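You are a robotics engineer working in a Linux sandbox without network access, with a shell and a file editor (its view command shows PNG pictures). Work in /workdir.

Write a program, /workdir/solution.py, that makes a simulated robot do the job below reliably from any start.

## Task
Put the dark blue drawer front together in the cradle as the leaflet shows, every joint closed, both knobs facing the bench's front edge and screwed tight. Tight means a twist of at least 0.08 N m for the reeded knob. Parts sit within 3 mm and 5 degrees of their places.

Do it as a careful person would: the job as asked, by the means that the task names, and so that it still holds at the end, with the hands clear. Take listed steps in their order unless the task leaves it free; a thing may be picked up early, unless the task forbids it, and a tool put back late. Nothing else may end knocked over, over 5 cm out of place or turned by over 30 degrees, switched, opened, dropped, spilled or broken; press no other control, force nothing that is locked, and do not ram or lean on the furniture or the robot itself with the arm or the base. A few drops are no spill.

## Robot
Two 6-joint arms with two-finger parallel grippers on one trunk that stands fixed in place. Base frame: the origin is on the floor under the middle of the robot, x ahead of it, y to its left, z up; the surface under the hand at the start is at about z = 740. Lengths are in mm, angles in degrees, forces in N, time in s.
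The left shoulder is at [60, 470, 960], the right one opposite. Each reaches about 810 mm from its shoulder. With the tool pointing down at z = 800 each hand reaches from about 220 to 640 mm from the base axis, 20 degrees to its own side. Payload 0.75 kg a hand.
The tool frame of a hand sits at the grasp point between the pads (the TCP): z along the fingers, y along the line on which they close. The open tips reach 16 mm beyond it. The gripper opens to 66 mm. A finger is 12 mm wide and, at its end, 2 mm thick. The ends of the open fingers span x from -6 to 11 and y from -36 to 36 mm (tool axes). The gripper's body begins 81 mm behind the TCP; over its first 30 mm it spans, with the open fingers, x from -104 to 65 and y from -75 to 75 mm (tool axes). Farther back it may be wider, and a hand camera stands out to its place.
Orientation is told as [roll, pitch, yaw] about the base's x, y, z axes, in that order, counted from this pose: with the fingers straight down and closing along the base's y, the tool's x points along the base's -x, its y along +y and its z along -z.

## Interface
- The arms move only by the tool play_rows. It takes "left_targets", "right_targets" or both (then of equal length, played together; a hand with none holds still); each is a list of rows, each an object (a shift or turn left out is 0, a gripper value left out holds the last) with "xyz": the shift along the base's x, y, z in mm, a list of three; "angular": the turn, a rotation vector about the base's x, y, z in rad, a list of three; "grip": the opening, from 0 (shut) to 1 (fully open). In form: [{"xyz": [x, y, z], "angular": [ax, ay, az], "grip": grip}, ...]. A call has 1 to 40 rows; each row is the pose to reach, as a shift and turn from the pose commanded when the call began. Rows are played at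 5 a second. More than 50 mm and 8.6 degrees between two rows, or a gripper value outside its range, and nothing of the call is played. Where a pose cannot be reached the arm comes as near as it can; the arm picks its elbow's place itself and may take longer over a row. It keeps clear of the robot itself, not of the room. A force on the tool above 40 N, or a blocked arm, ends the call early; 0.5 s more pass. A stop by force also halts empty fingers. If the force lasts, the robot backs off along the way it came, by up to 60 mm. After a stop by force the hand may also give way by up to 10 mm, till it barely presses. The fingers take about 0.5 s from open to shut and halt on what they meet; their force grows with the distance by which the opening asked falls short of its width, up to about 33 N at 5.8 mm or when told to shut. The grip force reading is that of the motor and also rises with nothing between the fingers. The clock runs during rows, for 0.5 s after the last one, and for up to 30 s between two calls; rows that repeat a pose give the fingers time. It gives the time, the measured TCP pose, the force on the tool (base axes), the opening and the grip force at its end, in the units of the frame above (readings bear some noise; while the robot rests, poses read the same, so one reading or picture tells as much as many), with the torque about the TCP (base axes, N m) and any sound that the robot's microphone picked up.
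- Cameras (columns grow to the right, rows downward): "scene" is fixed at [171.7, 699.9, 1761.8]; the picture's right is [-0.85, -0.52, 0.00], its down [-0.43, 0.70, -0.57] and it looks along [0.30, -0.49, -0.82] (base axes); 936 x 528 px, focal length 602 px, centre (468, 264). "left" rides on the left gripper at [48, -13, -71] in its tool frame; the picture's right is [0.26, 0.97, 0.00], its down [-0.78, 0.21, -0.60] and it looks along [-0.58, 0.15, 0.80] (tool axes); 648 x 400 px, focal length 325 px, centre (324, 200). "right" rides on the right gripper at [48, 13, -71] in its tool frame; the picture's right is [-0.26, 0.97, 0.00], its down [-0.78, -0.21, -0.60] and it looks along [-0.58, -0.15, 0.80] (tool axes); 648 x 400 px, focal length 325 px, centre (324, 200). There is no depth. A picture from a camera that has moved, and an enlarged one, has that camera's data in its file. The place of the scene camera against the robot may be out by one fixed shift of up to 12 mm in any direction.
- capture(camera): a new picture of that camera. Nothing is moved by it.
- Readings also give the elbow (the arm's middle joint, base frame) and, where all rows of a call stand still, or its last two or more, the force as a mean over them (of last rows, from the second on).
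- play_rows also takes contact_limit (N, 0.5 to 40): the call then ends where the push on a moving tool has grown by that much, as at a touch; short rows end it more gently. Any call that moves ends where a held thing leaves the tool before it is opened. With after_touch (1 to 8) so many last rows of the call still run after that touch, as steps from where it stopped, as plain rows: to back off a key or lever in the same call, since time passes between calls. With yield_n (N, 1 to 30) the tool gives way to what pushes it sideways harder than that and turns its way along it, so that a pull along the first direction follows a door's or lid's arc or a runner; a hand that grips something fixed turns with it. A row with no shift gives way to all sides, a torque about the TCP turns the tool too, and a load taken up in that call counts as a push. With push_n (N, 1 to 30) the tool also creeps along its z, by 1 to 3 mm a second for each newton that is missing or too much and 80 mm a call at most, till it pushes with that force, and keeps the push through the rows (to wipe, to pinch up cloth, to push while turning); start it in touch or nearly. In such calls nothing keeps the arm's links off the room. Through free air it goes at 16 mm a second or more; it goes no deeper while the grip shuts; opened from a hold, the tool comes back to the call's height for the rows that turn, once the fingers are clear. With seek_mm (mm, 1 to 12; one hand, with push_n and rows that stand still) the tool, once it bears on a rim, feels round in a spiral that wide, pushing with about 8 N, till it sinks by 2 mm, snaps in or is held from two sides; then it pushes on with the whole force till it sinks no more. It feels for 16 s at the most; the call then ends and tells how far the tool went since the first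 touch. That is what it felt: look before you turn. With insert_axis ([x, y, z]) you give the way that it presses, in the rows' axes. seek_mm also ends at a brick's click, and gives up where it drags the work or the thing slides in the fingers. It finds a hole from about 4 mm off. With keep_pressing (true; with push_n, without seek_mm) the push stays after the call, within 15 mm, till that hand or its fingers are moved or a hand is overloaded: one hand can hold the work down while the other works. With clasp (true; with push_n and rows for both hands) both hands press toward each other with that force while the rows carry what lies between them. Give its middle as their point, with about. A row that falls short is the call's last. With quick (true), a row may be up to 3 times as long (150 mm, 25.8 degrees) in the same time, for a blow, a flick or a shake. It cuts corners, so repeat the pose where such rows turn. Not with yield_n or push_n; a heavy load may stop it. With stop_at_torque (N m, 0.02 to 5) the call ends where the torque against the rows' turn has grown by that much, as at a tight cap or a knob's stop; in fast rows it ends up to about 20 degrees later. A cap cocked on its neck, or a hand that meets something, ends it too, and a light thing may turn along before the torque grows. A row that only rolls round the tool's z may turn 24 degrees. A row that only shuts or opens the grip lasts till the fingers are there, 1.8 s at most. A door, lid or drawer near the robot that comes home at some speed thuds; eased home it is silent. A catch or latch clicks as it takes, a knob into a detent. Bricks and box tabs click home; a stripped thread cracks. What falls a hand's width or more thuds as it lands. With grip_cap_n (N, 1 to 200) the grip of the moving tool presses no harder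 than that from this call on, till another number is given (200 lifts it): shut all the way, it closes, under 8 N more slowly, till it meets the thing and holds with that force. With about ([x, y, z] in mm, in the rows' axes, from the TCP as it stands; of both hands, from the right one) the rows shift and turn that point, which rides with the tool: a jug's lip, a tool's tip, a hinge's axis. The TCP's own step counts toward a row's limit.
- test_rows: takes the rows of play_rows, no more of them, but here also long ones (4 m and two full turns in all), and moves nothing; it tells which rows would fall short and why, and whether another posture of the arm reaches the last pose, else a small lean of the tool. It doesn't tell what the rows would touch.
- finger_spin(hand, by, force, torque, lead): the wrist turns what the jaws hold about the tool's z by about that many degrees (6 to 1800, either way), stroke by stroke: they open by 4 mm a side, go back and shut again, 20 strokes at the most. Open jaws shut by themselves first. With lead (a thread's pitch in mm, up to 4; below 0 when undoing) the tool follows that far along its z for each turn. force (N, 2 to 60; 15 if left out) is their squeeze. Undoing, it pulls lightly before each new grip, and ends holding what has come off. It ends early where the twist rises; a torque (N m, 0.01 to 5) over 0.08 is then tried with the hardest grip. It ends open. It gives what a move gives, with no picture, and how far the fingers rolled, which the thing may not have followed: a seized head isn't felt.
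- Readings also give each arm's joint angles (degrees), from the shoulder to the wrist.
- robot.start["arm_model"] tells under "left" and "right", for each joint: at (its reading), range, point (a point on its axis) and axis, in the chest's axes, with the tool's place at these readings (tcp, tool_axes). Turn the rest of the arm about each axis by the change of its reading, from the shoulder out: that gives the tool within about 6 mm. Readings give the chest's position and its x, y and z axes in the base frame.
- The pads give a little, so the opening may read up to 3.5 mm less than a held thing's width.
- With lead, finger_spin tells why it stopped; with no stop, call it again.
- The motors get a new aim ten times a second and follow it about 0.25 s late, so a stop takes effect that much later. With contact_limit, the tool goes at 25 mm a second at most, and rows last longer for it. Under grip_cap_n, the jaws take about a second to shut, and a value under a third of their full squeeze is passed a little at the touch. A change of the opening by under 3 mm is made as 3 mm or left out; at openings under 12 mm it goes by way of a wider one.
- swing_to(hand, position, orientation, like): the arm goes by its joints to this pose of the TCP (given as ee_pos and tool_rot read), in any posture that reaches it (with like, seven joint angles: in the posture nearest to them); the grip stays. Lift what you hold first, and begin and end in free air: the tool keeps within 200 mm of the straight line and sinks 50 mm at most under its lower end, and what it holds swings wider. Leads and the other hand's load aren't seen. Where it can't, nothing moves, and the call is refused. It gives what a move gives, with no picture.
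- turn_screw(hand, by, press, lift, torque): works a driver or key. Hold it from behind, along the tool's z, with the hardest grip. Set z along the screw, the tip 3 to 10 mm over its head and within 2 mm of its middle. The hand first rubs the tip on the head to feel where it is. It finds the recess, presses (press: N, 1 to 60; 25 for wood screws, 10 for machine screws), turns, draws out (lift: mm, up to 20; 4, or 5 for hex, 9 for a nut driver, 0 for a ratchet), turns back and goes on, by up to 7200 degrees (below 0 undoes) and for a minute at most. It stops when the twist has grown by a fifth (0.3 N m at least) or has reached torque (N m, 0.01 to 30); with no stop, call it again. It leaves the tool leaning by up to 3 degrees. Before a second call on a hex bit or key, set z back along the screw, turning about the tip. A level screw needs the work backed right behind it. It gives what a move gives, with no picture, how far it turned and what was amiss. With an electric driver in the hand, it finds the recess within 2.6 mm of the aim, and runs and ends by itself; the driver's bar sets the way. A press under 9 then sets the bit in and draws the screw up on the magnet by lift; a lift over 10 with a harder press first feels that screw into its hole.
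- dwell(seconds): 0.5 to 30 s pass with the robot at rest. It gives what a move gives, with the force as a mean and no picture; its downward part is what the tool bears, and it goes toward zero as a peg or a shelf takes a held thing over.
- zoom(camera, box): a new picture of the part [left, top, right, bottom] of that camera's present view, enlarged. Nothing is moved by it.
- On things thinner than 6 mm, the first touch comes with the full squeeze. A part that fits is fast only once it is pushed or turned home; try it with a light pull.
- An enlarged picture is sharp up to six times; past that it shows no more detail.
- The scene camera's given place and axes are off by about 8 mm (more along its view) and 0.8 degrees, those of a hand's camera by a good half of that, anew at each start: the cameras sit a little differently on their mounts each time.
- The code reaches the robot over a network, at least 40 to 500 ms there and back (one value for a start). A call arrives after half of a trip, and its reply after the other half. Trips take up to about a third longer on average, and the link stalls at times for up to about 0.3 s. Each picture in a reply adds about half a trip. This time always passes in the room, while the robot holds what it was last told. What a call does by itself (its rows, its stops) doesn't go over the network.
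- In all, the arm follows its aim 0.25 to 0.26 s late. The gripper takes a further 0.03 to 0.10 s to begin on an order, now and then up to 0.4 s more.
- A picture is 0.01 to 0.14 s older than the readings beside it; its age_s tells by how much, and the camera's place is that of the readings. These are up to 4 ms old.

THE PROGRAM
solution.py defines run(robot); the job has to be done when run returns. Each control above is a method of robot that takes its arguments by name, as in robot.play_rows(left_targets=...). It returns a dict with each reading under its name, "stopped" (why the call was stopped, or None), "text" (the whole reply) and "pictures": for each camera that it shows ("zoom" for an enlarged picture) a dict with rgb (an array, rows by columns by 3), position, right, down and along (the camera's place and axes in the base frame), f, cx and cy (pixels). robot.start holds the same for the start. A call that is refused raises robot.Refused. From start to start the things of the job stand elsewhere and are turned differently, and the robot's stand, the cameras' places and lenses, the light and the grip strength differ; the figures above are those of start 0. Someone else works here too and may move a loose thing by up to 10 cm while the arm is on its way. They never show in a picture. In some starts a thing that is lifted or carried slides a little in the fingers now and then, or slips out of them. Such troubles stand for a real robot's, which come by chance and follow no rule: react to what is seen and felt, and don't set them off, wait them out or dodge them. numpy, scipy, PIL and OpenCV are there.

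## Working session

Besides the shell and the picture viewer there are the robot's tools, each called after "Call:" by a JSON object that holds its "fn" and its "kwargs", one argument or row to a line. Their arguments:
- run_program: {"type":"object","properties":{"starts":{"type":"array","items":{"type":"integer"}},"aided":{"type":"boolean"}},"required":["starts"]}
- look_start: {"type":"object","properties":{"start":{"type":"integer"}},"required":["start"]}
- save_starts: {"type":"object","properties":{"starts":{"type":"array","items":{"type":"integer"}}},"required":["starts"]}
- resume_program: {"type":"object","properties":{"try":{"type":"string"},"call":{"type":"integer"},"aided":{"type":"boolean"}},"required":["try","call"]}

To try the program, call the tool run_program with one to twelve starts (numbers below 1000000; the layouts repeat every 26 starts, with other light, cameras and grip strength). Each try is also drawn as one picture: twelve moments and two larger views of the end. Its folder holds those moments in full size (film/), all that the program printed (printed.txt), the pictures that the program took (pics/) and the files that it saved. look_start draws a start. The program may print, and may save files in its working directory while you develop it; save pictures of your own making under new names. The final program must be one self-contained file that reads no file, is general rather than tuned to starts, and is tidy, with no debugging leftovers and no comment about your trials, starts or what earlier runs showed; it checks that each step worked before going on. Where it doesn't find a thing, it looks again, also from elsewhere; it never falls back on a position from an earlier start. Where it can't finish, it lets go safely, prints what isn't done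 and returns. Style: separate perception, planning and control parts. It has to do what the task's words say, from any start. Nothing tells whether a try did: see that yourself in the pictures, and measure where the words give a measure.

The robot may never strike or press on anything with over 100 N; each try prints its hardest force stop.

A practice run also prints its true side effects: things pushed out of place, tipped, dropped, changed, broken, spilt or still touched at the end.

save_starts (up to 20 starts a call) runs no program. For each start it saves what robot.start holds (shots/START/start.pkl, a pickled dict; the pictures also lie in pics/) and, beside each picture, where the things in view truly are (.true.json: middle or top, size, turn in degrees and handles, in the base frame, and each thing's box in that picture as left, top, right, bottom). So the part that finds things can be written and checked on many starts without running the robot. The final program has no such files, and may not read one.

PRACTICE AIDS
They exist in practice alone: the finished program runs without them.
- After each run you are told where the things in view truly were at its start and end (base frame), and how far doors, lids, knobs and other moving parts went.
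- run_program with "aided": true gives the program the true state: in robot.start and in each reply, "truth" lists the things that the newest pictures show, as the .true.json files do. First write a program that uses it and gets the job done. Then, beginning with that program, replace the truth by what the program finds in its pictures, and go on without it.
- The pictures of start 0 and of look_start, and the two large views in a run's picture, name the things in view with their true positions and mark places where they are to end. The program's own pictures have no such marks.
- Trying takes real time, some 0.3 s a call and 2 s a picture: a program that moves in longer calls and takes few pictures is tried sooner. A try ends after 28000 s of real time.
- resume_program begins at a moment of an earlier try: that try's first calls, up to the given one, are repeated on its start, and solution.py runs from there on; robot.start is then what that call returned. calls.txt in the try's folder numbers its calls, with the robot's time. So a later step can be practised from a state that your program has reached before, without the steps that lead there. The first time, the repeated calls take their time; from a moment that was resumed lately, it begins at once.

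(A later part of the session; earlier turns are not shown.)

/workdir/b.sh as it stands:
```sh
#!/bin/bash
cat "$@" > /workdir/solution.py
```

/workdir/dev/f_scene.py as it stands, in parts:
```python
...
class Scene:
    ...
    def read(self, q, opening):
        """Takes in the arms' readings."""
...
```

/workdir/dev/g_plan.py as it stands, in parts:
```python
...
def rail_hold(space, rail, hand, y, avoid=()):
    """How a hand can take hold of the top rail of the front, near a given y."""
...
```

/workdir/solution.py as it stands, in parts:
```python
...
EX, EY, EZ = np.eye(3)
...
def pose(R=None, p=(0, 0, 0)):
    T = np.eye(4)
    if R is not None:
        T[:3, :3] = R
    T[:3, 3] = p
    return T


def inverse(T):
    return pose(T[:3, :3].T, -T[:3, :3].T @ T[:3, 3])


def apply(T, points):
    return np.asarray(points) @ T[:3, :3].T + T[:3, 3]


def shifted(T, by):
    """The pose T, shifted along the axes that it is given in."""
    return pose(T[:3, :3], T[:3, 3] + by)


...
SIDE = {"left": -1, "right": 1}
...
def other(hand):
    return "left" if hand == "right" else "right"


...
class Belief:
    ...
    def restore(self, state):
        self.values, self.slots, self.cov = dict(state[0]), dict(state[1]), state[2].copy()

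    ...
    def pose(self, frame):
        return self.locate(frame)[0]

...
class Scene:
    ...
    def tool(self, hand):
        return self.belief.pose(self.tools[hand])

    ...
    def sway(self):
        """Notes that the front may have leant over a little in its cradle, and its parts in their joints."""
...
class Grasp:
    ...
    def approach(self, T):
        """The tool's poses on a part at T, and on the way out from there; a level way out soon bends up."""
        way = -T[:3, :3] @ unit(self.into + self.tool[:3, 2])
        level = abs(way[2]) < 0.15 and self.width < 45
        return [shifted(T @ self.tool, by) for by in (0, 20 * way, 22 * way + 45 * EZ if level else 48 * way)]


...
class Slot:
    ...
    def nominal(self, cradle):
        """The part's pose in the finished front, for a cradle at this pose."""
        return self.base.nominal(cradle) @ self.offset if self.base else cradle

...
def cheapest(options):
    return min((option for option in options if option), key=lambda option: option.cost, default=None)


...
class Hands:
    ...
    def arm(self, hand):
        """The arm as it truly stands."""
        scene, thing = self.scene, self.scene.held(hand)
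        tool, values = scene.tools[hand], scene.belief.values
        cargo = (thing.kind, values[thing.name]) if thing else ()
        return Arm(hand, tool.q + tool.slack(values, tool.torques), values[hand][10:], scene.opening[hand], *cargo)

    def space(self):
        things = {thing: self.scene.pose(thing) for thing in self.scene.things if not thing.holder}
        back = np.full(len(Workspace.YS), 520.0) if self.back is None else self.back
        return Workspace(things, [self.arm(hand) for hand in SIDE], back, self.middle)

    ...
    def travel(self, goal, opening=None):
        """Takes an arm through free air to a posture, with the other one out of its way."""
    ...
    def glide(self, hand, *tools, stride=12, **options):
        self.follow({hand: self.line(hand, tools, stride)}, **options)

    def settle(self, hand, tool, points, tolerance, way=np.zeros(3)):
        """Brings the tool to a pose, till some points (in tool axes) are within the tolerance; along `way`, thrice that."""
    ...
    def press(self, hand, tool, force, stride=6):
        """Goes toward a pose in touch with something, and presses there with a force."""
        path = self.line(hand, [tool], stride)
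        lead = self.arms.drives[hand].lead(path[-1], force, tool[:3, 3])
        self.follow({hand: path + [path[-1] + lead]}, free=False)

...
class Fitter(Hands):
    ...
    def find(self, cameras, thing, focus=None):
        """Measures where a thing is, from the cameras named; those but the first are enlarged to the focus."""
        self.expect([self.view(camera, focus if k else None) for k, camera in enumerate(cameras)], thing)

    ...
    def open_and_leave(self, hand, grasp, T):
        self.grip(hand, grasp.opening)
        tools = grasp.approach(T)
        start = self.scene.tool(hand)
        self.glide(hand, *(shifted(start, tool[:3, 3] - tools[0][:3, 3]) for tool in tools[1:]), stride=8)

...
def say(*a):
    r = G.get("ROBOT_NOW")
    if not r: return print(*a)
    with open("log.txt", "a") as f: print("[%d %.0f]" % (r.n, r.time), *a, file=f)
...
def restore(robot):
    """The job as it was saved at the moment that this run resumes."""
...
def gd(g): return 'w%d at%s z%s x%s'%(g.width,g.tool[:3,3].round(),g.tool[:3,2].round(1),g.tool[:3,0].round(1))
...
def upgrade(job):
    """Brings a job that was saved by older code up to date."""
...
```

```bash
cd /workdir && cat dev/h_drive.py dev/i_hands.py
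```

```text
# ======================================================================================
# Control: driving the soft arms
# ======================================================================================


class Drive:
    """Turns wanted joint readings into commands. It learns the arm's sag and friction as it goes.

    Rows count from a commanded pose that the robot doesn't tell, so that is estimated too.
    """

    STIFFNESS = np.array([43, 265, 227, 10.4, 37, 10.4])
    SMALLEST_MOVE = np.array([0.03, 0.03, 0.04, 0.1, 0.08, 0.12]) * DEG

    def __init__(self, hand, q):
        self.hand, self.q, self.load = hand, q, (0.0, np.zeros(3))
        self.sag = np.array([0.23, 0.07, 0.75, 0.4]) * DEG
        self.friction = np.array([0.19, 1.0, 0.45, 0.18, 0.27, 0.21]) * DEG
        self.cov = np.diag(np.r_[np.zeros(6), np.array([0.05, 0.04, 0.4, 0.4]) * DEG, 0.15 * self.friction] ** 2)
        self.forget_aim(q)

    def forget_aim(self, q):
        """Takes the command to be the one that would leave the arm at q."""
        self.q, self.way = q, np.zeros(6)
        self.aim = self.command(q, self.way)
        self.cov[:6, :] = self.cov[:, :6] = 0
        self.cov[:6, :6] = np.diag(np.r_[np.full(3, 2 * DEG), np.full(3, 12)] ** 2)
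        self.learn(q)

    def droop(self, q):
        posture = Posture(self.hand, q)
        own = posture.weight_torques()
        return np.r_[0, self.sag, 0] * own + (posture.weight_torques(*self.load) - own) / self.STIFFNESS

    def command(self, q, way):
        return Posture(self.hand, q - self.droop(q) + self.friction * way).tool

    def commands(self, path):
        """The poses to command for a path of joint readings, pushing each joint the way it has to go."""
        poses, rest, way = [], self.q, np.zeros(6)
        for q in path:
            moves = np.abs(q - rest) > self.SMALLEST_MOVE
            way, rest = np.where(moves, np.sign(q - rest), way), np.where(moves, q, rest)
            poses.append(self.command(q, way))
        self.way = way
        return poses

    def lead(self, q, force, point):
        """How far beyond q the joints must be sent to press with a force (N) at a point."""
        return Posture(self.hand, q).twists().T @ np.r_[cross(point, force), force] / 1000 / self.STIFFNESS

    def learn(self, q):
        """Takes in where the joints came to rest in free air."""
        aimed = joint_angles(self.hand, self.aim)
        travel, self.q = np.abs(q - self.q).max(), q
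        if aimed is None:
            return
        self.cov[:6, :6] += np.diag(np.r_[np.full(3, 0.1 * DEG), np.full(3, 0.3)] ** 2) * (1 + 6 * min(travel, 0.5))
        posture = Posture(self.hand, aimed)
        errors = twists(posture.tool)
        errors[3:, 3:] = np.eye(3)
        rates = np.c_[np.linalg.lstsq(posture.twists(), errors, rcond=1e-6)[0],
                      np.diag(posture.weight_torques())[:, 1:5], -np.diag(self.way)]
        noise = np.where(self.way != 0, 0.06 * DEG, 0.7 * self.friction)
        gain = self.cov @ rates.T @ np.linalg.inv(rates @ self.cov @ rates.T + np.diag(noise ** 2))
        step = gain @ (q - aimed - self.droop(q) + self.friction * self.way)
        self.cov = self.cov - gain @ rates @ self.cov
        self.aim = pose(self.aim[:3, :3] @ rotation(step[:3]), self.aim[:3, 3] + step[3:6])
        self.sag, self.friction = self.sag + step[6:10], np.maximum(self.friction + step[10:], 0.05 * DEG)


class Arms:
    """The robot's two arms: plays paths of joint readings and keeps the latest readings."""

    ROW_SHIFT, ROW_TURN, ROW_ROLL, ROWS = 49.0, 8.4 * DEG, 23 * DEG, 40

    def __init__(self, robot):
        self.robot = robot
        self.take(robot.start)
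        self.drives = {hand: Drive(hand, self.q[hand]) for hand in SIDE}

    def take(self, reply):
        self.reply = reply
        self.q = {hand: joint_angles(hand, tool_reading(reply, hand)) for hand in SIDE}
        for hand, q in self.q.items():
            if q is None:
                self.q[hand] = np.delete(reply[hand + "_joint angles"], 2) * DEG
        self.opening = {hand: reply[hand + "_grip_width"] for hand in SIDE}
        return reply

    def follow(self, paths, openings=None, free=True, **options):
        """Plays a path for each hand named; returns why it was stopped, or None."""
        stopped = self.play({hand: self.drives[hand].commands(path) for hand, path in paths.items()},
                            openings, **options)
        if free and not stopped:
            for hand in paths:
                self.drives[hand].learn(self.q[hand])
        return stopped

    def play(self, commands, openings=None, **options):
        """Commands a list of poses for each hand named, in rows that are short enough."""
        count = max(map(len, commands.values()))
        steps = [{hand: self.drives[hand].aim for hand in commands}]
        for k in range(count):
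            last, step = steps[-1], {hand: poses[min(k, len(poses) - 1)] for hand, poses in commands.items()}
            size = max(np.max(np.divide(gap(last[hand], step[hand]), (self.ROW_SHIFT, self.ROW_TURN)))
                       for hand in step)
            pieces = int(size) + 1
            steps += [{hand: blend(last[hand], step[hand], n / pieces) for hand in step}
                      for n in range(1, pieces + 1)]
        for first in range(1, len(steps), self.ROWS):
            chunk = steps[first:first + self.ROWS]
            rows = {hand + "_targets": [self._row(hand, step[hand], (openings or {}).get(hand)) for step in chunk]
                    for hand in commands}
            stopped = self.take(self.robot.play_rows(**rows, **options))["stopped"]
            for hand in commands:
                self.drives[hand].aim = chunk[-1][hand]
                if stopped:
                    self.drives[hand].forget_aim(self.q[hand])
            if stopped:
                return stopped
        return None

    def twist(self, hand, moves, squeeze):
        """Makes some moves, each an opening and then an angle of the last joint; returns the torque at the end."""
        drive, rows, rolled = self.drives[hand], [], 0.0
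        start = joint_angles(hand, drive.aim)[5]
        for opening, angle in moves:
            goal = SIDE[hand] * (angle - start)
            rows += [{"angular": (roll * drive.aim[:3, 2]).tolist(), "grip": opening / FULL_OPENING}
                     for roll in np.linspace(rolled, goal, int(abs(goal - rolled) / self.ROW_ROLL) + 2)]
            rolled = goal
        reply = self.take(self.robot.play_rows(**{hand + "_targets": rows}, grip_cap_n=squeeze))
        drive.aim, drive.q = drive.aim @ pose(rot_z(rolled)), self.q[hand]
        if reply["stopped"]:
            drive.forget_aim(self.q[hand])
        return -np.dot(reply[hand + "_wrist_torque"], tool_reading(reply, hand)[:3, 2])

    def _row(self, hand, target, opening):
        aim = self.drives[hand].aim
        row = {"xyz": (target[:3, 3] - aim[:3, 3]).tolist(),
               "angular": rotation_vector(target[:3, :3] @ aim[:3, :3].T).tolist()}
        if opening is not None:
            row["grip"] = float(np.clip(opening / FULL_OPENING, 0, 1))
        return row


# ======================================================================================
# Control: moving and looking
# ======================================================================================


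class Setback(Exception):
    """Something didn't go as planned."""


class Lost(Setback):
    """A part isn't where it was taken to be."""

    def __init__(self, thing):
        super().__init__(f"the {thing.family} isn't where it should be")
        self.thing = thing


def joint_path(start, waypoints, stride):
    """Joint angles for rows that pass some waypoints, with about `stride` mm between them."""
    path = []
    for end in waypoints:
        count = int(np.linalg.norm((end - start) * Workspace.LEVERS) / stride) + 1
        path += [start + (end - start) * k / count for k in range(1, count + 1)] + [end]
        start = end
    return path


class Hands:
    """Moves the arms through the scene and keeps the scene up to date."""

    def __init__(self, robot):
        self.robot, self.arms, self.scene = robot, Arms(robot), Scene(robot.start)
        self.lenses = {camera: Picture(raw) for camera, raw in robot.start["pictures"].items()}
        self.back = self.bare = self.steadying = None
        self.middle = np.mean([tool_reading(robot.start, hand)[1, 3] for hand in SIDE])
        self.sync()

    def sync(self):
        self.scene.read(self.arms.q, self.arms.opening)
        for hand, drive in self.arms.drives.items():
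            drive.load = self.scene.load(hand)

    def arm(self, hand):
        """The arm as it truly stands."""
        scene, thing = self.scene, self.scene.held(hand)
        tool, values = scene.tools[hand], scene.belief.values
        cargo = (thing.kind, values[thing.name]) if thing else ()
        return Arm(hand, tool.q + tool.slack(values, tool.torques), values[hand][10:], scene.opening[hand], *cargo)

    def space(self):
        things = {thing: self.scene.pose(thing) for thing in self.scene.things if not thing.holder}
        for thing in self.scene.loose():
            sunk = BENCH_Z - apply(things[thing], thing.kind.shape.points)[:, 2].min()
            things[thing] = shifted(things[thing], max(sunk, 0) * EZ)
        back = np.full(len(Workspace.YS), 520.0) if self.back is None else self.back
        return Workspace(things, [self.arm(hand) for hand in SIDE], back, self.middle)

    def grips(self, hand):
        """Whether the fingers' opening bears out that the hand holds something."""
        thing = self.scene.held(hand)
        return bool(thing) and self.scene.opening[hand] > max(thing.grasp.width - 5, 1.2)

    # Moves

    def follow(self, paths, opening=None, **options):
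        """Plays paths of joint readings; a stop is a setback."""
        stopped = self.arms.follow(paths, dict.fromkeys(paths, opening), **options)
        self.sync()
        for hand in paths:
            if self.scene.held(hand) and not self.grips(hand):
                raise Lost(self.scene.held(hand))
        if stopped:
            raise Setback(f"the arm was stopped: {stopped}")

    def travel(self, goal, opening=None):
        """Takes an arm through free air to a posture, with the other one out of its way."""
        if not goal:
            raise Setback("a pose is out of reach")
        hand = goal.hand
        busy = self.scene.held(other(hand)) or self.steadying == other(hand)
        for margin in [AT_WORK + 3] if busy else [IN_TRANSIT, AT_WORK]:
            arm, space = self.arm(hand), self.space()
            arm = arm.holding(max(arm.opening, opening or 0), arm.kind, arm.hold)
            spare = np.minimum(space.with_arms().clearance(arm.at(goal.q)), margin)
            route = (space.clearance(arm.at(goal.q)) >= spare).all() and space.route(arm, goal.q)
            if route:
                slack = arm.q - self.arms.q[hand]
                return self.follow({hand: [q - slack for q in joint_path(arm.q, route, 38 if arm.kind else 50)]}, opening)
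            if margin is IN_TRANSIT:
                self.park(other(hand))
        raise Setback(f"there is no way for the {hand} arm")

    def park(self, hand):
        arm = self.arm(hand)
        goal = arm.reaching(pose(TOOL_DOWN, (300, shoulder(hand)[1], 1030)))
        if np.abs(goal.q - arm.q).max() < 3 * DEG:
            return
        route = self.space().route(arm, goal.q)
        if not route:
            raise Setback(f"the {hand} arm can't get clear")
        self.follow({hand: [q - arm.q + self.arms.q[hand] for q in joint_path(arm.q, route, 50)]})

    def line(self, hand, tools, stride):
        """Joint readings along straight lines through some tool poses."""
        path, start = [], self.scene.tool(hand)
        for end in tools:
            distance, angle = gap(start, end)
            count = int(max(distance, 200 * angle) / stride) + 1
            path += [self.scene.readings_for(hand, blend(start, end, k / count)) for k in range(1, count + 1)]
            start = end
        if any(q is None for q in path):
            raise Setback(f"the {hand} arm can't reach")
        return path

    def glide(self, hand, *tools, stride=12, **options):
        self.follow({hand: self.line(hand, tools, stride)}, **options)

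    def settle(self, hand, tool, points, tolerance, way=np.zeros(3), tries=5):
        """Brings the tool to a pose, till some points (in tool axes) are within the tolerance; along `way`, thrice that."""
        for attempt in range(tries):
            misses = apply(self.scene.tool(hand), points) - apply(tool, points)
            miss = np.linalg.norm(misses - np.outer(misses @ way, way) * 2 / 3, axis=1).max()
            if miss < tolerance * (1 + 0.2 * attempt):
                return
            self.glide(hand, tool)

    def press(self, hand, tool, force, stride=6):
        """Goes toward a pose in touch with something, and presses there with a force."""
        path = self.line(hand, [tool], stride)
        lead = self.arms.drives[hand].lead(path[-1], force, tool[:3, 3])
        self.follow({hand: path + [path[-1] + lead]}, free=False)

    def ease(self, hand):
        """Takes the push off the arm where it stands."""
        self.arms.drives[hand].q = self.arms.q[hand]
        self.follow({hand: [self.arms.q[hand]]}, free=False)

    def grip(self, hand, opening):
        """Opens or shuts the fingers. A stop by force halts them, so they are then told once more."""
        for _ in range(2):
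            if not self.arms.play({hand: [self.arms.drives[hand].aim] * 2}, {hand: opening}, grip_cap_n=HARDEST_GRIP):
                break
        self.sync()

    # Looks

    def view(self, camera, focus=None, lasting=False):
        """A new view; it is enlarged to the points in focus if they are small in it."""
        if focus is not None:
            lens = self.lenses[camera]
            pixels, depth = lens.pixels(self.scene.belief.pose(self.scene.camera(camera)), focus)
            size = lens.size * max((np.ptp(pixels, axis=0) + 90 * lens.f / abs(depth.mean())) / lens.size).clip(0.2, 1)
            corner = np.clip((pixels.min(0) + pixels.max(0) - size) / 2, 0, lens.size - size)
            if size[0] < 0.75 * lens.size[0]:
                raw = self.robot.zoom(camera=camera, box=np.r_[corner, corner + size].astype(int).tolist())
                return self.scene.view(camera, raw["pictures"]["zoom"], True, lasting)
        return self.scene.view(camera, self.robot.capture(camera=camera)["pictures"][camera], False, lasting)

    def expect(self, views, thing):
        """Takes in some views, which must show a thing about where it is taken to be."""
        if self.scene.track(views, [thing]):
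            raise Lost(thing)

    def hidden_share(self, arm, eye, points):
        """The share of some points that a camera on this arm, in another posture, wouldn't see."""
        scene = self.scene
        tools = {**scene.tools, arm.hand: ToolFrame(arm.hand, arm.hand + " play",
                                                    arm.q - self.arm(arm.hand).q + self.arms.q[arm.hand], 0)}
        placed = [(scene.belief.pose(frame), shape) for frame, shape in scene.bodies() + scene.robot_bodies(tools)]
        depth = first_hits(eye, points - eye, placed)[0]
        camera = arm.tool @ scene.belief.values[arm.hand + " camera"]
        lens = self.lenses[arm.hand]
        pixels, ahead = lens.pixels(camera, points)
        return np.mean((depth < 1 - 6 / np.linalg.norm(points - eye, axis=1)) | ~lens.shows(pixels, 10) | (ahead < 0))

    def viewpoint(self, hand, points, avoid=(), **wishes):
        space = self.space()
        return viewpoint(space.with_arms(*space.arms, *avoid), self.arm(hand), self.scene.belief.values[hand + " camera"],
                         points, lambda arm, eye: self.hidden_share(arm, eye, points), **wishes)

    def lookout(self, hand, x, y, turn):
        """The arm over a spot of its half of the bench, or as near to that as it comes from its own side."""
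        axes = rot_z(turn * SIDE[hand]) @ rot_y(12 * DEG) @ TOOL_DOWN
        tools = (pose(axes, (x, self.middle - SIDE[hand] * (y + more), 1030)) for more in range(0, 150, 25))
        return next(filter(None, map(self.arm(hand).reaching, tools)), None)

    def survey(self):
        """Looks over the whole bench with all three cameras, till everything is found."""
        scene, views = self.scene, []
        for attempt, stops in enumerate((((330, 470), (330, 300), (330, 150)), ((280, 220), (400, 400)),
                                         ((420, 170), (280, 520)))):
            for x, y in stops:
                goals = {hand: goal for hand in SIDE if (goal := self.lookout(hand, x, y, 0.3 * attempt))}
                if scene.things:
                    for goal in goals.values():
                        self.travel(goal, None if scene.held(goal.hand) else FULL_OPENING)
                else:
                    self.follow({hand: joint_path(self.arms.q[hand], [goal.q], 50) for hand, goal in goals.items()})
                views += [self.view(camera, lasting=True) for camera in ["scene"] * (y != 300) + list(SIDE)]
            tied = scene.survey(views)
            if not scene.missing():
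                break
        for view, thing in itertools.product(tied, scene.loose("rail") + scene.loose("upright")):
            if not thing.identified:
                scene.read_grooves(view, thing)
        bench = scene.bench_map(tied)
        self.bare = bench.bare(apply(scene.pose(t), t.kind.probes) for t in scene.loose() if t.kind is not PANEL)
        scene.forget_views()
        if scene.missing():
            raise Setback("not found: " + ", ".join(scene.missing()))
        if self.back is None:
            self.middle = scene.pose(scene.cradle)[1, 3]
            self.back = free_depth(self.space().things, bench.leaflet(self.middle))

    def is_bare(self, points):
        """Whether the bench under some points was seen to be empty."""
        cells = BenchMap.cells(points)
        return bool((cells >= 0).all() and (cells < self.bare.shape).all() and self.bare[cells[:, 0], cells[:, 1]].all()
                    and points[:, 0].min() > BENCH_FRONT + 5)

    def identify(self):
        """Looks at the narrow faces of rails and uprights till it is known which is which and where the grooves are."""
        scene, tried = self.scene, []
        while unseen := scene.identify():
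            def order(face):
                return tried.count(face), (scene.pose(face[0])[:3, :3] @ scene.narrow_face(*face)[0]) @ (1, 0, -2)

            thing, side = face = min(unseen, key=order)
            if tried.count(face) > 1:
                raise Setback(f"the groove of the {thing.family} can't be made out")
            tried.append(face)
            T, (normal, points) = scene.pose(thing), scene.narrow_face(thing, side)
            normal, points = T[:3, :3] @ normal, apply(T, points[::16, 3:12:2].reshape(-1, 3))
            hands = sorted((hand for hand in SIDE if not scene.held(hand)), key=lambda hand: SIDE[hand] * T[1, 3])
            goals = (self.viewpoint(hand, points, facing=unit(normal + 0.5 * EZ),
                                    suits=lambda way: abs(way @ T[:3, 0]) < 1.45 * way @ normal) for hand in hands)
            goal = next(filter(None, goals), None)
            if goal:
                self.travel(goal, FULL_OPENING)
                view = self.view(goal.hand)
                self.expect([view], thing)
                for part in scene.loose("rail") + scene.loose("upright"):
                    if not part.identified:
                        scene.read_grooves(view, part)
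```

```bash
cd /workdir && cat dev/b_parts.py && sed -n 300,332p dev/g_plan.py && ls runs/020_start3 | head -50 && tail -30 runs/020_start3/log.txt | cut -c1-330
```

```text
# ======================================================================================
# Models: what things look like
# ======================================================================================

PAINT, WOOD, PLY, BENCH, BRASS, STEEL, ROBOT, GREEN, UNKNOWN = range(9)


def contrast_table():
    """Weights of the relative change in brightness, warmth and green on passing from one material to another."""
    table = np.zeros((9, 9, 3))
    pairs = {(PAINT, BENCH): (0.37, 0.58, 0.1), (PAINT, PLY): (0.38, 0.71, 0.14), (PAINT, WOOD): (0.2, 1.0, 0.22),
             (PAINT, BRASS): (0.06, 0.72, 0.64), (PAINT, STEEL): (0.36, 1.23, 0.35), (PAINT, GREEN): (0.33, 0.46, 0.81),
             (PAINT, ROBOT): (0.16, 2.07, 0.37), (PAINT, UNKNOWN): (0.27, 0.84, 0.42),
             (WOOD, BENCH): (-0.08, -1.82, -1.1), (WOOD, PLY): (0.13, -2.09, 0.36), (PLY, BENCH): (-0.67, -3.47, -2.05),
             (BRASS, BENCH): (-0.04, -0.97, 0), (BRASS, PLY): (0, -1.0, 0), (STEEL, PLY): (0.4, 1.0, 0),
             (ROBOT, BENCH): (0.5, 0, 0), (ROBOT, PLY): (0.5, 0.1, 0), (ROBOT, WOOD): (0.41, 1.23, 0.27),
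             (ROBOT, BRASS): (-0.04, 1.59, -1.22), (ROBOT, UNKNOWN): (0.5, 0, 0)}
    for (a, b), weights in pairs.items():
        table[a, b], table[b, a] = weights, -np.array(weights)
    return table


CONTRAST = contrast_table()


# ======================================================================================
# Models: the parts. Their axes are those of the finished front: x to its back, y to the left, z up.
# ======================================================================================

BENCH_Z, BENCH_FRONT = 740.0, 270.0
PLATE, CHEEKS, RAIL_HEIGHT, UPRIGHT_HEIGHT, TENON, GROOVE = 12.0, 34.0, 45.0, 100.0, 20.0, 10.0
STILE_Y, PANEL_Y, STUD, THREAD, PITCH, KNOB_WIDTH = 157.5, 78.75, 12.0, 5.0, 0.8, 30.0
HALF_TURN_X, HALF_TURN_Y, HALF_TURN_Z = (pose(np.diag(2 * axis - 1)) for axis in np.eye(3))
FACE_UP, FACE_DOWN, TOPPLED = rot_y(np.pi / 2), rot_y(-np.pi / 2), rot_y(13 * DEG)


class Kind:
    """A kind of thing: its shape, its mass in kg, the turns that leave it the same and the attitudes it can rest in."""

    def __init__(self, name, solids, mass=0.0, symmetries=(), rests=(FACE_UP,)):
        self.name, self.shape, self.mass, self.rests = name, Shape(solids), mass, rests
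        self.symmetries = [np.eye(4), *symmetries]
        self.blocks = [(s.centre, np.ptp(s.points, axis=0) / 2) for s in solids]
        self.probes = np.vstack([surface_points(*block) for block in self.blocks])


def surface_points(centre, half, spacing=24):
    """Points all over a box."""
    ticks = [np.linspace(-h, h, int(2 * h / spacing) + 2) for h in half]
    grid = np.array(list(itertools.product(*ticks)))
    return centre + grid[(np.abs(grid) >= half - 1e-9).any(1)]


def upright(name, low, high, symmetries):
    """A stile or muntin whose tenons reach from y = low to high. A stile's groove is on its +y side."""
    tenons = [box((7.8, high - low, TENON + 4), (0, (low + high) / 2, s * 58), WOOD, 1.2) for s in (-1, 1)]
    body = box((20, 45, UPRIGHT_HEIGHT), material=PAINT, bevel=1.2)
    return Kind(name, [body] + tenons, 0.055, symmetries, (FACE_UP, FACE_DOWN))


def cradle_solids():
    solids = [box((80, 410, PLATE), (0, 0, PLATE / 2), PLY, 1.8)]
    for s in (-1, 1):
        solids.append(box((60.5, 19.6, 26), (0, s * 190.4, 21), WOOD, 1.8))
        solids += [box((20, 70, 26), (t * 20.5, s * 125, 21), WOOD, 1.8) for t in (-1, 1)]
    return solids


RAIL = Kind("rail", [box((20, 360, RAIL_HEIGHT), material=PAINT, bevel=1.2)], 0.17, [HALF_TURN_Z],
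            (FACE_UP, FACE_DOWN, np.eye(3), rot_x(np.pi)))
STILE = upright("stile", -15.5, 12.5, [HALF_TURN_Y])
MUNTIN = upright("muntin", -12.5, 12.5, [HALF_TURN_X, HALF_TURN_Y, HALF_TURN_Z])
PANEL = Kind("panel", [box((8, 130, 118), material=PAINT, bevel=1.1), turned([(2.5, 4), (2.5, 4 + STUD)], STEEL, 12)],
             0.075, [HALF_TURN_X])
KNOB = Kind("knob", [turned([(6.5, 14.5), (13.5, 16), (15.3, 19), (15.3, 24.8), (12.2, 28.9)], BRASS, rims=(3, 4)),
                     turned([(11, 0), (11, 3), (6.5, 5)], BRASS), turned([(6.5, 5), (6.5, 14.5)], BRASS)],
            0.04, [pose(rot_x(turn * DEG)) for turn in range(30, 360, 30)], (FACE_UP, FACE_UP, TOPPLED))
CRADLE = Kind("cradle", cradle_solids())
BENCH_TOP = Shape([box((700, 1900, 30), (BENCH_FRONT + 365, 0, BENCH_Z - 15), BENCH),
                   box((15, 1900, 30), (BENCH_FRONT + 7.5, 0, BENCH_Z - 15), GREEN)], 0)


# ======================================================================================
# Models: the robot's body
# ======================================================================================


def finger_shape(side):
    """A finger in tool axes, shut. Only its blade is exact."""
    def section(back, thickness):
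        return [(x, side * y, 16 - back) for x in (-1.5 - 0.35 * back, 8.5 + 0.211 * back)
                for y in (0.095 * back, thickness)]

    blade = section(0, 1.26) + section(44.1, 19.43) + section(64, 25.36)
    bulge = [(16.8 + 10.65 * np.cos(a), side * y, -50.1 + 10.65 * np.sin(a))
             for a in np.arange(-90, 60, 20) * DEG for y in (6.3 - np.sin(a), 25.1)]
    bulge += [(x, side * y, -35.7) for x in (0, 19) for y in (4.9, 22.1)] + [(0, side * 25.1, -60.8)]
    return Shape([Solid(blade, ROBOT), Solid(bulge, ROBOT), box((40, 35, 28), (0, side * 24.5, -67), ROBOT)], 1)


def finger_probes(side):
    """Points on the outline of a finger."""
    return np.array([(x, side * y, 16 - back) for back in (0, 8, 18, 30, 44, 58, 70)
                     for x in (-1.5 - 0.37 * back, 3.5, 8.5 + (0.22 if back < 50 else 0.3) * back)
                     for y in (0.095 * back, min(2 + 0.41 * back, 30))])


def hand_spheres(hand):
    """Rows of centre (tool axes) and radius that cover a hand behind its fingers."""
    y = 13 * SIDE[hand]
    return np.array([(0, k * 27, -88, 24) for k in range(-2, 3)]
                    + [(0, 0, z, 42) for z in (-125, -155, -185)]
                    + [(-84, 0, -110, 29), (-52, 0, -120, 24), (54, y, -79, 15), (34, y, -88, 11)], float)


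FINGERS = {side: finger_shape(side) for side in (-1, 1)}
FINGER_PROBES = {side: finger_probes(side) for side in (-1, 1)}
HAND_SPHERES = {hand: hand_spheres(hand) for hand in SIDE}
HAND_BODY = Shape([box((46, 156, 30), (0, 0, -93), ROBOT), box((76, 96, 140), (0, 0, -165), ROBOT),
                   box((84, 52, 62), (-72, 0, -113), ROBOT), box((46, 50, 18), (44, 0, -89), ROBOT)], 0)
FOREARM_BODY = Shape([box((90, 104, 400), (0, 0, 130), ROBOT)], 0)
UPPER_ARM_BODY = Shape([box((110, 100, 400), (-30, 0, 140), ROBOT)], 0)
PLATFORM = (np.array([-80, 0, 415.0]), np.array([255, 700, 415.0]))
ROBOT_BASE = Shape([box(2 * PLATFORM[1], PLATFORM[0], ROBOT)]
                   + [box((170, 170, 180), shoulder(hand) - 50 * EZ, ROBOT) for hand in SIDE], 0)
        self.title, self.kind, self.base, self.offset, self.way = title, kind, base, offset, way
        self.entries, self.depth, self.guides, self.stop = entries, max(entries, default=0), guides, stop
        self.thing, self.fast, self.rolls = None, False, [roll * DEG for roll in (30, 60, 90) if kind is KNOB]
        self.family = "upright" if kind in (STILE, MUNTIN) else kind.name

    def nominal(self, cradle):
        """The part's pose in the finished front, for a cradle at this pose."""
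        return self.base.nominal(cradle) @ self.offset if self.base else cradle

    def leading_points(self):
        """The points of the part that enter first."""
        ahead = self.kind.probes @ (self.way @ self.offset[:3, :3])
        return self.kind.probes[ahead > ahead.max() - 1]

    def raised(self, lift):
        """The part's pose on its base when it is still so far from home."""
        return shifted(self.offset, -lift * self.way)

    def staging(self):
        """The part's pose on its base at the end of its way through free air."""
        return shifted(self.raised(self.depth + 12), (25 + 25 * self.way[0]) * EZ)

    def socket(self, poses):
        """The pose that the base would have if the guides, whose poses are given by thing, stood on it exactly."""
        if not self.guides:
            return poses(self.base.thing)
        points = np.array([(0, y, z) for z in (-60, 60) for y in (-12, 12)])
        return best_fit(np.vstack([apply(slot.offset, points) for slot in self.guides]),
                        np.vstack([apply(poses(slot.thing), points) for slot in self.guides]),
                        np.tile([0.1, 0.1, 1, 1], len(self.guides)))

    def nudges(self, entry):
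        """The shifts with which to try an entry, one after the other."""
calls.txt
film
film.png
log.txt
look0013.jpg
look0013.pkl
look0015.jpg
look0015.pkl
look0017.jpg
look0017.pkl
look0019.jpg
look0019.pkl
look0021.jpg
look0021.pkl
look0023.jpg
look0023.pkl
look0025.jpg
look0025.pkl
look0028.jpg
look0028.pkl
look0030.jpg
look0030.pkl
look0035.jpg
look0035.pkl
look0037.jpg
look0037.pkl
look0041.jpg
look0041.pkl
look0045.jpg
look0045.pkl
look0048.jpg
look0048.pkl
look0052.jpg
look0052.pkl
look0058.jpg
look0058.pkl
look0061.jpg
look0061.pkl
look0063.jpg
look0063.pkl
look0070.jpg
look0070.pkl
look0073.jpg
look0073.pkl
look0077.jpg
look0077.pkl
look0081.jpg
look0081.pkl
look0084.jpg
look0084.pkl
[854 1321] RESEAT top rail
[858 1335]     look rail 37 d0.6/0.4 54/71 94/95   ERR [ 1.3  9.3 -0.3]
[861 1337]     look rail 37 d0.8/0.4 48/59 94/96   ERR [1.7 9.  0.2]
[865 1340]     look rail 37 d1.0/0.7 36/43 81/81   ERR [0.2 0.1 0.9]
[865 1340]     lift -0.8..2.4 aside 2.9 [ 1.1 -1.4  0.8] rot [-0.5  0.2  0.5] lean -2.7 F [-1.  1.  6.]
[865 1340]   PUSH top rail 5
[865 1340]     lift -0.8..2.4 aside 2.9 [ 1.1 -1.4  0.8] rot [-0.5  0.2  0.5] lean -2.7 F [-1.  1.  6.]
[866 1342]     lift -0.8..2.4 aside 1.9 [ 0.6 -0.9  0.8] rot [-0.5  0.   0.3] lean -2.7 F [ 6. -8. 10.]
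[868 1342]     look rail 37 d0.2/0.3 37/42 80/80   ERR [ 0.8 -0.4  1.1]
[868 1342]     lift -0.3..2.4 aside 2.9 [ 1.4 -0.9  1. ] rot [-0.4  0.   0.4] lean -3.0 F [ 6. -8. 10.]
[875 1348]     look rail 37 d0.2/0.7 29/35 80/80   ERR [ 0.6 -0.8  0.2]
[880 1353]     look rail 37 d4.4/1.6 34/39 91/93   ERR [ 0.6 10.1 -2.2]
[880 1353]     lift -4.1..0.0 aside 7.5 [ 7.5  1.  -2.1] rot [ 0.5  3.2 -0.3] lean -4.6 F 
[880 1353] SETBACK Setback("the top rail isn't home") ['reseat', 'fit', 'check_home']
[881 1355] checkpoint
[881 1355] RESEAT top rail
[885 1359]     look rail 37 d0.9/0.3 113/140 84/86   ERR [ 0.7  9.9 -2.6]
[888 1361]     look rail 37 d1.2/0.2 101/137 84/84   ERR [ 0.9  9.4 -1.4]
[894 1367]     look rail 37 d1.4/1.5 106/121 70/71   ERR [-0.3 -0.3 -0.8]
[894 1367]     lift -1.5..1.2 aside 8.1 [ 6.7 -1.1 -0.2] rot [ 0.2  4.  -0.9] lean -3.8 F [ 5. -3. -0.]
[894 1367]   PUSH top rail 5
[894 1367]     lift -1.5..1.2 aside 8.1 [ 6.7 -1.1 -0.2] rot [ 0.2  4.  -0.9] lean -3.8 F [ 5. -3. -0.]
[895 1369]     lift -0.2..2.1 aside 2.3 [-1.4 -0.6  1. ] rot [-0.4 -0.2 -0.3] lean -3.8 F [10. -7. 15.]
[897 1369]     look rail 37 d0.5/0.4 113/121 69/71   ERR [-0.3 -0.7  0.6]
[897 1369]     lift 0.2..1.3 aside 1.3 [ 0.7 -1.   0.7] rot [-0.2  0.5  0.1] lean -4.4 F [10. -7. 15.]
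[904 1375]     look rail 37 d1.0/0.6 100/129 74/74   ERR [ 1.1 -1.8 -0.3]
[909 1380]     look rail 37 d4.2/2.2 113/134 83/85   ERR [ 0.7  8.7 -1.7]
[909 1380]     lift -2.2..-1.0 aside 5.5 [ 3.6 -0.5 -1.6] rot [-0.1  1.8 -0.8] lean -2.7 F 
[909 1380] SETBACK Setback("the top rail isn't home") ['reseat', 'fit', 'check_home']
[911 1391] END Not done: top rail
```

```bash
cd /workdir && grep -n "checkpoint\|INSPECT\|TRUE\|STEADY\|steady miss\|TIGHT\|INSERT\|RESEAT\|SETBACK" runs/020_start3/log.txt | cut -c1-420; ls runs/020_start3/state*; ls runs/020_start3/film
```

```text
9:[26 54] checkpoint
15:[35 69] INSERT bottom rail left cost 0.1 q [ 38.  42.  67.  14.  62. 122.]
33:[59 93] checkpoint
39:[70 115] INSERT left stile left cost 0.2 q [  45.   15.  128. -112.   43.  -38.]
62:[99 148] checkpoint
68:[109 161] INSERT right stile left cost 1.2 q [ 67.  60.  41. -66.  65.  91.]
86:[133 200] checkpoint
92:[141 218] INSERT muntin left cost 0.1 q [  61.   36.  100. -101.   61.  135.]
115:[171 253] checkpoint
121:[179 269] INSERT right panel right cost 0.1 q [ 65.  30.  77. -72.  50. 117.]
152:[216 311] checkpoint
162:[242 362] SETBACK Lost("the panel isn't where it should be") ['fill', 'deliver', 'pass_on', 'close_on']
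163:[242 362] checkpoint
166:[243 374] SETBACK Lost("the panel isn't where it should be") ['deliver', 'move_aside', 'lay_down', 'travel', 'follow']
167:[243 374] checkpoint
169:[258 401] checkpoint
181:[281 438] INSERT left panel left cost 0.2 q [ 30.  19.  65.  15.  83. 119.]
214:[326 485] checkpoint
215:[326 485] SETBACK Setback('no part for the top rail can be taken') ['fill']
216:[326 485] checkpoint
217:[326 485] SETBACK Setback('no part for the top rail can be taken') ['fill']
218:[326 485] checkpoint
220:[342 518] checkpoint
232:[368 559] INSERT top rail left cost 0.0 q [ 36.  29.  62.  11.  79. 126.]
257:[408 607] checkpoint
263:[418 624] INSERT left knob left cost 0.2 q [  57.   21.  129. -122.   55.    6.]
281:[445 663] checkpoint
282:[445 663] TIGHTEN left knob
283:[446 670] STEADY right w20 at[  0. 125. -12.] z[ 0.  -0.3  0.9] x[ 0.  -0.9 -0.3] cost 1.7
286:[459 689]   steady miss [-0.6 -0.9 -1.7] F [11.6, 17.6, 20.4]
329:[517 813] TIGHT True
330:[526 826] checkpoint
334:[530 838] INSPECT ['top rail'] [-0.9 -0.1 -0.4] [-3.2 -1.2  1.1] [-2.9 -0.7  0. ] [-3.4 -1.  -0. ] [-3.   0.6 -0.4] [-2.6 -0.9 -0.8] [-7.2 -0.9  1. ] [-4.3 -0.3 -0.3]
335:[530 838]   TRUE [('kn', 431, -416, 754), ('kn', 451, 169, 845), ('mu', 469, 89, 847), ('pa', 463, 169, 846), ('pa', 464, 11, 846), ('ra', 467, 89, 920), ('ra', 471, 89, 774), ('st', 469, 247, 847), ('st', 470, -68, 847)]
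336:[531 840] checkpoint
337:[531 840] RESEAT top rail
355:[561 877] SETBACK Setback("the top rail isn't home") ['reseat', 'fit', 'check_home']
356:[562 879] checkpoint
357:[562 879] RESEAT top rail
379:[600 915] checkpoint
383:[604 927] INSPECT [] [-0.9 -0.6 -0.7] [-1.4 -0.4 -0.4] [-1.9 -0.7  0.5] [-1.6 -0.4 -1.1] [-0.9  0.7 -0.9] [-1.4 -0.2 -1. ] [-2.3 -0.5  0.2] [-1.8  0.1 -0.6]
384:[604 927]   TRUE [('kn', 431, -416, 754), ('kn', 453, 169, 846), ('mu', 471, 90, 847), ('pa', 465, 12, 846), ('pa', 465, 169, 846), ('ra', 471, 90, 774), ('ra', 471, 90, 920), ('st', 471, -68, 847), ('st', 471, 247, 847)]
385:[605 929] checkpoint
391:[615 942] INSERT right knob right cost 2.4 q [  72.   53.   78. -103.   77.   44.]
407:[639 986] checkpoint
408:[639 986] TIGHTEN right knob
409:[640 990] STEADY left w20 at[  0.  42. -14.] z[0.  0.3 0.9] x[ 0.  -0.9  0.3] cost 0.3
412:[654 1016]   steady miss [ 0.5  0.5 -0.8] F [6.7, -8.8, 19.1]
482:[744 1164] TIGHT True
483:[753 1176] checkpoint
487:[757 1186] INSPECT ['left panel', 'top rail', 'left knob'] [-0.4  0.5 -0.9] [-3.4  1.  -0.8] [-3.5  1.  -0.4] [-3.2  0.2 -0.7] [-2.7  1.6 -1.4] [-3.1  1.4 -1. ] [-6.1  0.7  0.2] [-3.2  0.8 -1.6] [-3.6  0.9 -1.2]
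488:[757 1186]   TRUE [('kn', 450, 13, 845), ('kn', 450, 171, 845), ('mu', 469, 91, 847), ('pa', 463, 13, 846), ('pa', 463, 171, 846), ('ra', 467, 91, 920), ('ra', 471, 91, 775), ('st', 469, -67, 847), ('st', 469, 249, 847)]
489:[758 1188] checkpoint
490:[758 1188] RESEAT top rail
503:[786 1225] checkpoint
507:[790 1234] INSPECT ['left stile', 'left panel', 'top rail', 'left knob'] [-1.   0.8 -0. ] [-3.9  1.2  0.3] [-3.3  0.7 -0.2] [-3.3  0.7  1.1] [-3.1  2.1 -0.1] [-3.   1.6 -0.4] [-6.   0.7  0.2] [-3.5  1.7 -0.1] [-3.2  1.1 -0.8]
508:[790 1234]   TRUE [('kn', 451, 12, 845), ('kn', 451, 170, 845), ('mu', 469, 91, 847), ('pa', 463, 13, 846), ('pa', 463, 170, 846), ('ra', 467, 90, 920), ('ra', 471, 91, 774), ('st', 469, -67, 847), ('st', 469, 248, 847)]
509:[791 1236] checkpoint
510:[791 1236] RESEAT top rail
523:[818 1268] checkpoint
527:[822 1277] INSPECT ['left panel', 'top rail', 'left knob'] [-1.2  0.2  0.4] [-2.9  0.3 -0.9] [-3.1  0.6  0.8] [-3.4  0.7  1.6] [-2.9  1.8 -0.1] [-3.3  1.4  0.3] [-5.8  0.7  0.1] [-3.   1.4 -0.2] [-3.5  0.9 -0.3]
528:[822 1277]   TRUE [('kn', 451, 12, 845), ('kn', 451, 170, 845), ('mu', 469, 91, 847), ('pa', 463, 12, 846), ('pa', 463, 170, 846), ('ra', 467, 91, 920), ('ra', 471, 91, 774), ('st', 469, -67, 847), ('st', 469, 248, 847)]
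529:[823 1279] checkpoint
530:[823 1279] RESEAT top rail
543:[849 1306] checkpoint
547:[853 1319] INSPECT ['left panel', 'top rail', 'left knob', 'right knob'] [-1.3  0.4  0.6] [-3.5  0.4 -0.9] [-3.1  1.   0.3] [-3.2  1.   2.1] [-3.2  1.5  0. ] [-3.1  1.4 -0.2] [-6.4  0.7  0.5] [-3.3  1.  -0.5] [-3.   1.1 -1.2]
548:[853 1319]   TRUE [('kn', 450, 12, 845), ('kn', 450, 170, 845), ('mu', 469, 91, 847), ('pa', 463, 12, 846), ('pa', 463, 170, 846), ('ra', 466, 90, 920), ('ra', 471, 91, 775), ('st', 469, -67, 847), ('st', 469, 248, 847)]
549:[854 1321] checkpoint
550:[854 1321] RESEAT top rail
563:[880 1353] SETBACK Setback("the top rail isn't home") ['reseat', 'fit', 'check_home']
564:[881 1355] checkpoint
565:[881 1355] RESEAT top rail
578:[909 1380] SETBACK Setback("the top rail isn't home") ['reseat', 'fit', 'check_home']
runs/020_start3/state0026_t54.30.pkl
runs/020_start3/state0059_t93.40.pkl
runs/020_start3/state0099_t147.70.pkl
runs/020_start3/state0133_t200.40.pkl
runs/020_start3/state0171_t252.80.pkl
runs/020_start3/state0216_t310.70.pkl
runs/020_start3/state0242_t362.50.pkl
runs/020_start3/state0243_t374.10.pkl
runs/020_start3/state0258_t400.70.pkl
runs/020_start3/state0326_t484.80.pkl
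runs/020_start3/state0342_t518.30.pkl
runs/020_start3/state0408_t607.00.pkl
runs/020_start3/state0445_t662.80.pkl
runs/020_start3/state0526_t826.40.pkl
runs/020_start3/state0531_t840.00.pkl
runs/020_start3/state0562_t878.90.pkl
runs/020_start3/state0600_t915.10.pkl
runs/020_start3/state0605_t929.20.pkl
runs/020_start3/state0639_t986.10.pkl
runs/020_start3/state0753_t1176.40.pkl
runs/020_start3/state0758_t1188.10.pkl
runs/020_start3/state0786_t1224.80.pkl
runs/020_start3/state0791_t1235.90.pkl
runs/020_start3/state0818_t1268.00.pkl
runs/020_start3/state0823_t1278.60.pkl
runs/020_start3/state0849_t1305.90.pkl
runs/020_start3/state0854_t1320.70.pkl
runs/020_start3/state0881_t1354.60.pkl
00_0s.png
01_49s.png
02_85s.png
03_156s.png
04_253s.png
05_359s.png
06_503s.png
07_649s.png
08_805s.png
09_999s.png
10_1171s.png
11_1391s.png
```

```bash
cd /workdir && for s in 0 1 2 4 5 8 12; do echo == $s; grep  "INSPECT\|TRUE" runs/020_start$s/log.txt | cut -c1-420 | tail -2; done; python3 - <<'E'
import json,glob
f=sorted(glob.glob('/workdir/shots/3/pics/*scene*.true.json')+glob.glob('/workdir/shots/3/*scene*.true.json'))
print(f); print(open(f[0]).read()[:3000])
E
```

```text
== 0
[758 1057] INSPECT [] [-0.5  0.7 -0.6] [-1.   1.2 -0.9] [-1.4  0.2  0.2] [-0.8  0.5  1.3] [-1.   2.7 -0.8] [-1.5  0.5 -0.6] [-0.5  0.5  0.1] [-1.3  1.1 -1. ] [-1.4  1.6 -0.4]
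[758 1057]   TRUE [('kn', 453, 14, 846), ('kn', 453, 171, 846), ('mu', 472, 91, 847), ('pa', 465, 14, 846), ('pa', 465, 171, 846), ('ra', 471, 91, 774), ('ra', 471, 91, 920), ('st', 471, 249, 847), ('st', 472, -66, 847)]
== 1
[716 1034] INSPECT [] [ 0.2 -0.9 -0. ] [ 0.9 -0.9  0.9] [-0.4 -1.1 -0.4] [-0.7 -0.6  0.2] [ 0.7  0.4 -0.8] [-0.1  0.  -1.6] [-0.5 -1.6  0.5] [-0.2 -1.4 -1.6] [-0.4 -1.6 -0.8]
[716 1034]   TRUE [('kn', 453, 10, 846), ('kn', 454, 167, 846), ('mu', 472, 89, 847), ('pa', 466, 10, 846), ('pa', 466, 167, 846), ('ra', 472, 88, 920), ('ra', 472, 89, 774), ('st', 472, -69, 847), ('st', 472, 246, 847)]
== 2
[752 1080] INSPECT [] [-0.6 -0.6 -0.4] [-0.2 -1.   1. ] [-2.1 -1.2 -0.3] [-2.  -0.3  1.1] [-0.9  0.6  0.1] [-1.6 -1.6 -1.8] [-2.8 -0.9 -0.1] [-1.8 -1.6 -1. ] [-1.7 -0.2 -2.8]
[752 1080]   TRUE [('kn', 451, -90, 846), ('kn', 452, 67, 846), ('mu', 470, -11, 847), ('pa', 464, -90, 846), ('pa', 464, 67, 846), ('ra', 469, -11, 920), ('ra', 471, -11, 774), ('st', 470, -168, 847), ('st', 470, 146, 847)]
== 4
[750 1118] INSPECT [] [-0.5  0.3  0.1] [-0.9  0.4  0.3] [-0.6  0.6  0.7] [-1.   0.4  0.5] [-0.4 -0.9 -0.2] [-0.3 -1.3 -0.3] [-2.1  0.8 -0.5] [-1.3  1.  -1.2] [-1.5  1.1 -1.1]
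[750 1118]   TRUE [('kn', 452, -137, 846), ('kn', 452, 20, 846), ('mu', 471, -59, 847), ('pa', 465, -137, 846), ('pa', 465, 20, 846), ('ra', 470, -59, 920), ('ra', 471, -59, 774), ('st', 471, -217, 847), ('st', 471, 98, 847)]
== 5
[677 1055] INSPECT [] [-0.2 -0.1 -0. ] [-0.6 -0.1  0.6] [-0.3  0.2  0.2] [-0.2  0.2  0.7] [ 0.9  0.3 -1.4] [-0.2  0.1 -0.6] [-1.  -0.4 -0. ] [-1.1 -0.4 -2.9] [-0.5  1.1 -1.4]
[677 1055]   TRUE [('kn', 452, 13, 846), ('kn', 452, 171, 846), ('mu', 471, 91, 847), ('pa', 465, 13, 846), ('pa', 465, 171, 846), ('ra', 470, 91, 920), ('ra', 471, 91, 774), ('st', 471, -66, 847), ('st', 471, 249, 847)]
== 8
[805 1095] INSPECT [] [ 0.2  0.1 -0.1] [-1.  -0.3  0.2] [-0.6  0.5  0.8] [-0.3  0.3  0.6] [-1.6 -0.7 -0.8] [-0.6 -2.2 -0.8] [-2.5  0.4  0.4] [-1.5 -0.2 -1.3] [-1.4  0.7 -1.1]
[805 1095]   TRUE [('kn', 452, -138, 846), ('kn', 452, 20, 846), ('mu', 470, -59, 847), ('pa', 464, -138, 846), ('pa', 464, 20, 846), ('ra', 469, -59, 920), ('ra', 471, -59, 774), ('st', 470, 98, 847), ('st', 471, -216, 847)]
== 12
[823 1144] INSPECT [] [-0.5 -0.5 -0.1] [-1.8  0.1  0.3] [-1.8 -0.2  0.2] [-1.5  0.4 -0.3] [-0.9 -0.8  0.1] [-1.8 -2.  -0.4] [-2.9  0.1  0.5] [-1.9 -1.5 -0.5] [-1.8 -1.4 -0.2]
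[823 1144]   TRUE [('kn', 451, -90, 846), ('kn', 451, 68, 846), ('mu', 470, -10, 847), ('pa', 464, -90, 846), ('pa', 464, 68, 846), ('ra', 468, -10, 920), ('ra', 471, -11, 774), ('st', 470, -168, 847), ('st', 470, 147, 847)]
['/workdir/shots/3/pics/000_scene.true.json']
{"time_s": 0.0, "things": [{"name": "frame rail", "centre": [417.0, 59.0, 762.0], "size": [360.0, 20.0, 45.0], "yaw": -89.0, "tilt": 0, "foot_top_z": [740.0, 785.0], "box": [455, 217, 580, 334]}, {"name": "frame rail", "centre": [340.0, 62.0, 750.0], "size": [360.0, 20.0, 45.0], "yaw": -96.0, "tilt": 90, "foot_top_z": [740.0, 760.0], "box": [471, 247, 618, 343]}, {"name": "frame stile", "centre": [311.0, 400.0, 750.0], "size": [45.0, 20.0, 140.0], "yaw": -5.0, "tilt": 90, "foot_top_z": [740.0, 760.0], "box": [397, 387, 469, 444]}, {"name": "frame muntin", "centre": [395.0, 405.0, 750.0], "size": [45.0, 20.0, 140.0], "yaw": -2.0, "tilt": 90, "foot_top_z": [740.0, 760.0], "box": [365, 360, 433, 415]}, {"name": "frame stile", "centre": [507.0, 419.0, 750.0], "size": [45.0, 20.0, 140.0], "yaw": -24.0, "tilt": 90, "foot_top_z": [740.0, 760.0], "box": [317, 336, 393, 375]}, {"name": "infill panel", "centre": [365.0, -213.0, 764.0], "size": [130.0, 118.0, 20.0], "yaw": -90.0, "tilt": 0, "foot_top_z": [754.0, 774.0], "box": [582, 191, 662, 250]}, {"name": "infill panel", "centre": [581.0, -137.0, 758.0], "size": [130.0, 118.0, 20.0], "yaw": -123.0, "tilt": 7, "foot_top_z": [740.0, 776.0], "box": [497, 166, 560, 216]}, {"name": "reeded knob", "centre": [509.0, 564.0, 754.0], "size": [30.0, 30.0, 29.0], "yaw": -40.0, "tilt": 0, "foot_top_z": [740.0, 769.0], "box": [280, 391, 298, 411]}, {"name": "reeded knob", "centre": [431.0, -416.0, 754.0], "size": [30.0, 30.0, 29.0], "yaw": 140.0, "tilt": 0, "foot_top_z": [740.0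, 769.0], "box": [646, 154, 659, 170]}, {"name": "leaflet", "centre": [732.0, 324.0, 873.0], "size": [420.0, 193.0, 265.0], "yaw": -80.0, "tilt": 0, "foot_top_z": [740.0, 1005.0], "box": [189, 104, 420, 358]}]}
```

```bash
cd /workdir && mkdir -p exp/runs && cat > exp/runs/z_lean.py <<'E'
def run(robot):
    import traceback
    robot,job=restore(robot)
    job=upgrade(job); S=job.scene; top=job.top
    def truth(tag):
        r=robot.capture(camera="scene"); t=[x for x in r["truth"] if "centre" in x]
        f=lambda n:[(x["centre"],x.get("tilt")) for x in t if x["name"].endswith(n)]
        say("   T",tag,"rail",f("rail"),"kn",[c[0][0] for c in f("knob")],"tool",apply(inverse(top.nominal(S.pose(S.cradle))),S.tool(hand)[:3,3]),"F",np.array(r.get(hand+"_ft_force",job.arms.reply[hand+"_ft_force"])).round())
    try:
        o=cheapest(rail_hold(job.space(),top.thing,h,S.pose(S.cradle)[1,3]) for h in SIDE); hand=o.arm.hand; g=o.grasp
        say("hold",hand,gd(g))
        job.travel(o.arm,g.opening); truth("start")
        home=lambda: top.nominal(S.pose(S.cradle))@g.tool
        def go_in():
            S.sway(); job.find([hand,other(hand)],top.thing)
            job.glide(hand,g.approach(top.nominal(S.pose(S.cradle)))[1]); job.find([hand],top.thing)
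            job.glide(hand,home(),stride=7); job.settle(hand,home(),job.PADS,1.3,tries=3)
        def push(by,force,stride):
            job.press(hand,shifted(home(),(np.sign(by)*(9+abs(by)))*EX),force*np.sign(by)*EX,stride=3); truth("pushed %g %g"%(by,force))
            job.glide(hand,home(),stride=stride); truth("back %g"%stride)
        go_in(); truth("in")
        for by,force,stride in ((7,1,1),(4,0,1),(7,3,1),(7,1,4),(10,2,1)):
            push(by,force,stride); robot.dwell(seconds=8); truth("dwell")
            push(-6,1,2); robot.dwell(seconds=3); truth("spoilt")
        push(7,1,1)
        job.open_and_leave(hand,g,top.nominal(S.pose(S.cradle))); truth("left"); robot.dwell(seconds=30); truth("30 s"); robot.dwell(seconds=30); truth("60 s")
    except Exception:
        say("CRASH",traceback.format_exc()[-900:]); print(traceback.format_exc().strip().split("\n")[-1])
E
./b.sh dev/[a-y]_*.py exp/runs/z_lean.py && python3 -c "import ast;ast.parse(open('solution.py').read())" && sed -n 755,762p runs/020_start3/calls.txt | cut -c1-200
```

```text
755 1186.2 s play_rows
756 1186.4 s capture
757 1186.7 s capture
758 1188.1 s dwell
759 1194.0 s play_rows
760 1203.0 s play_rows
761 1203.2 s capture
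762 1203.5 s capture
```

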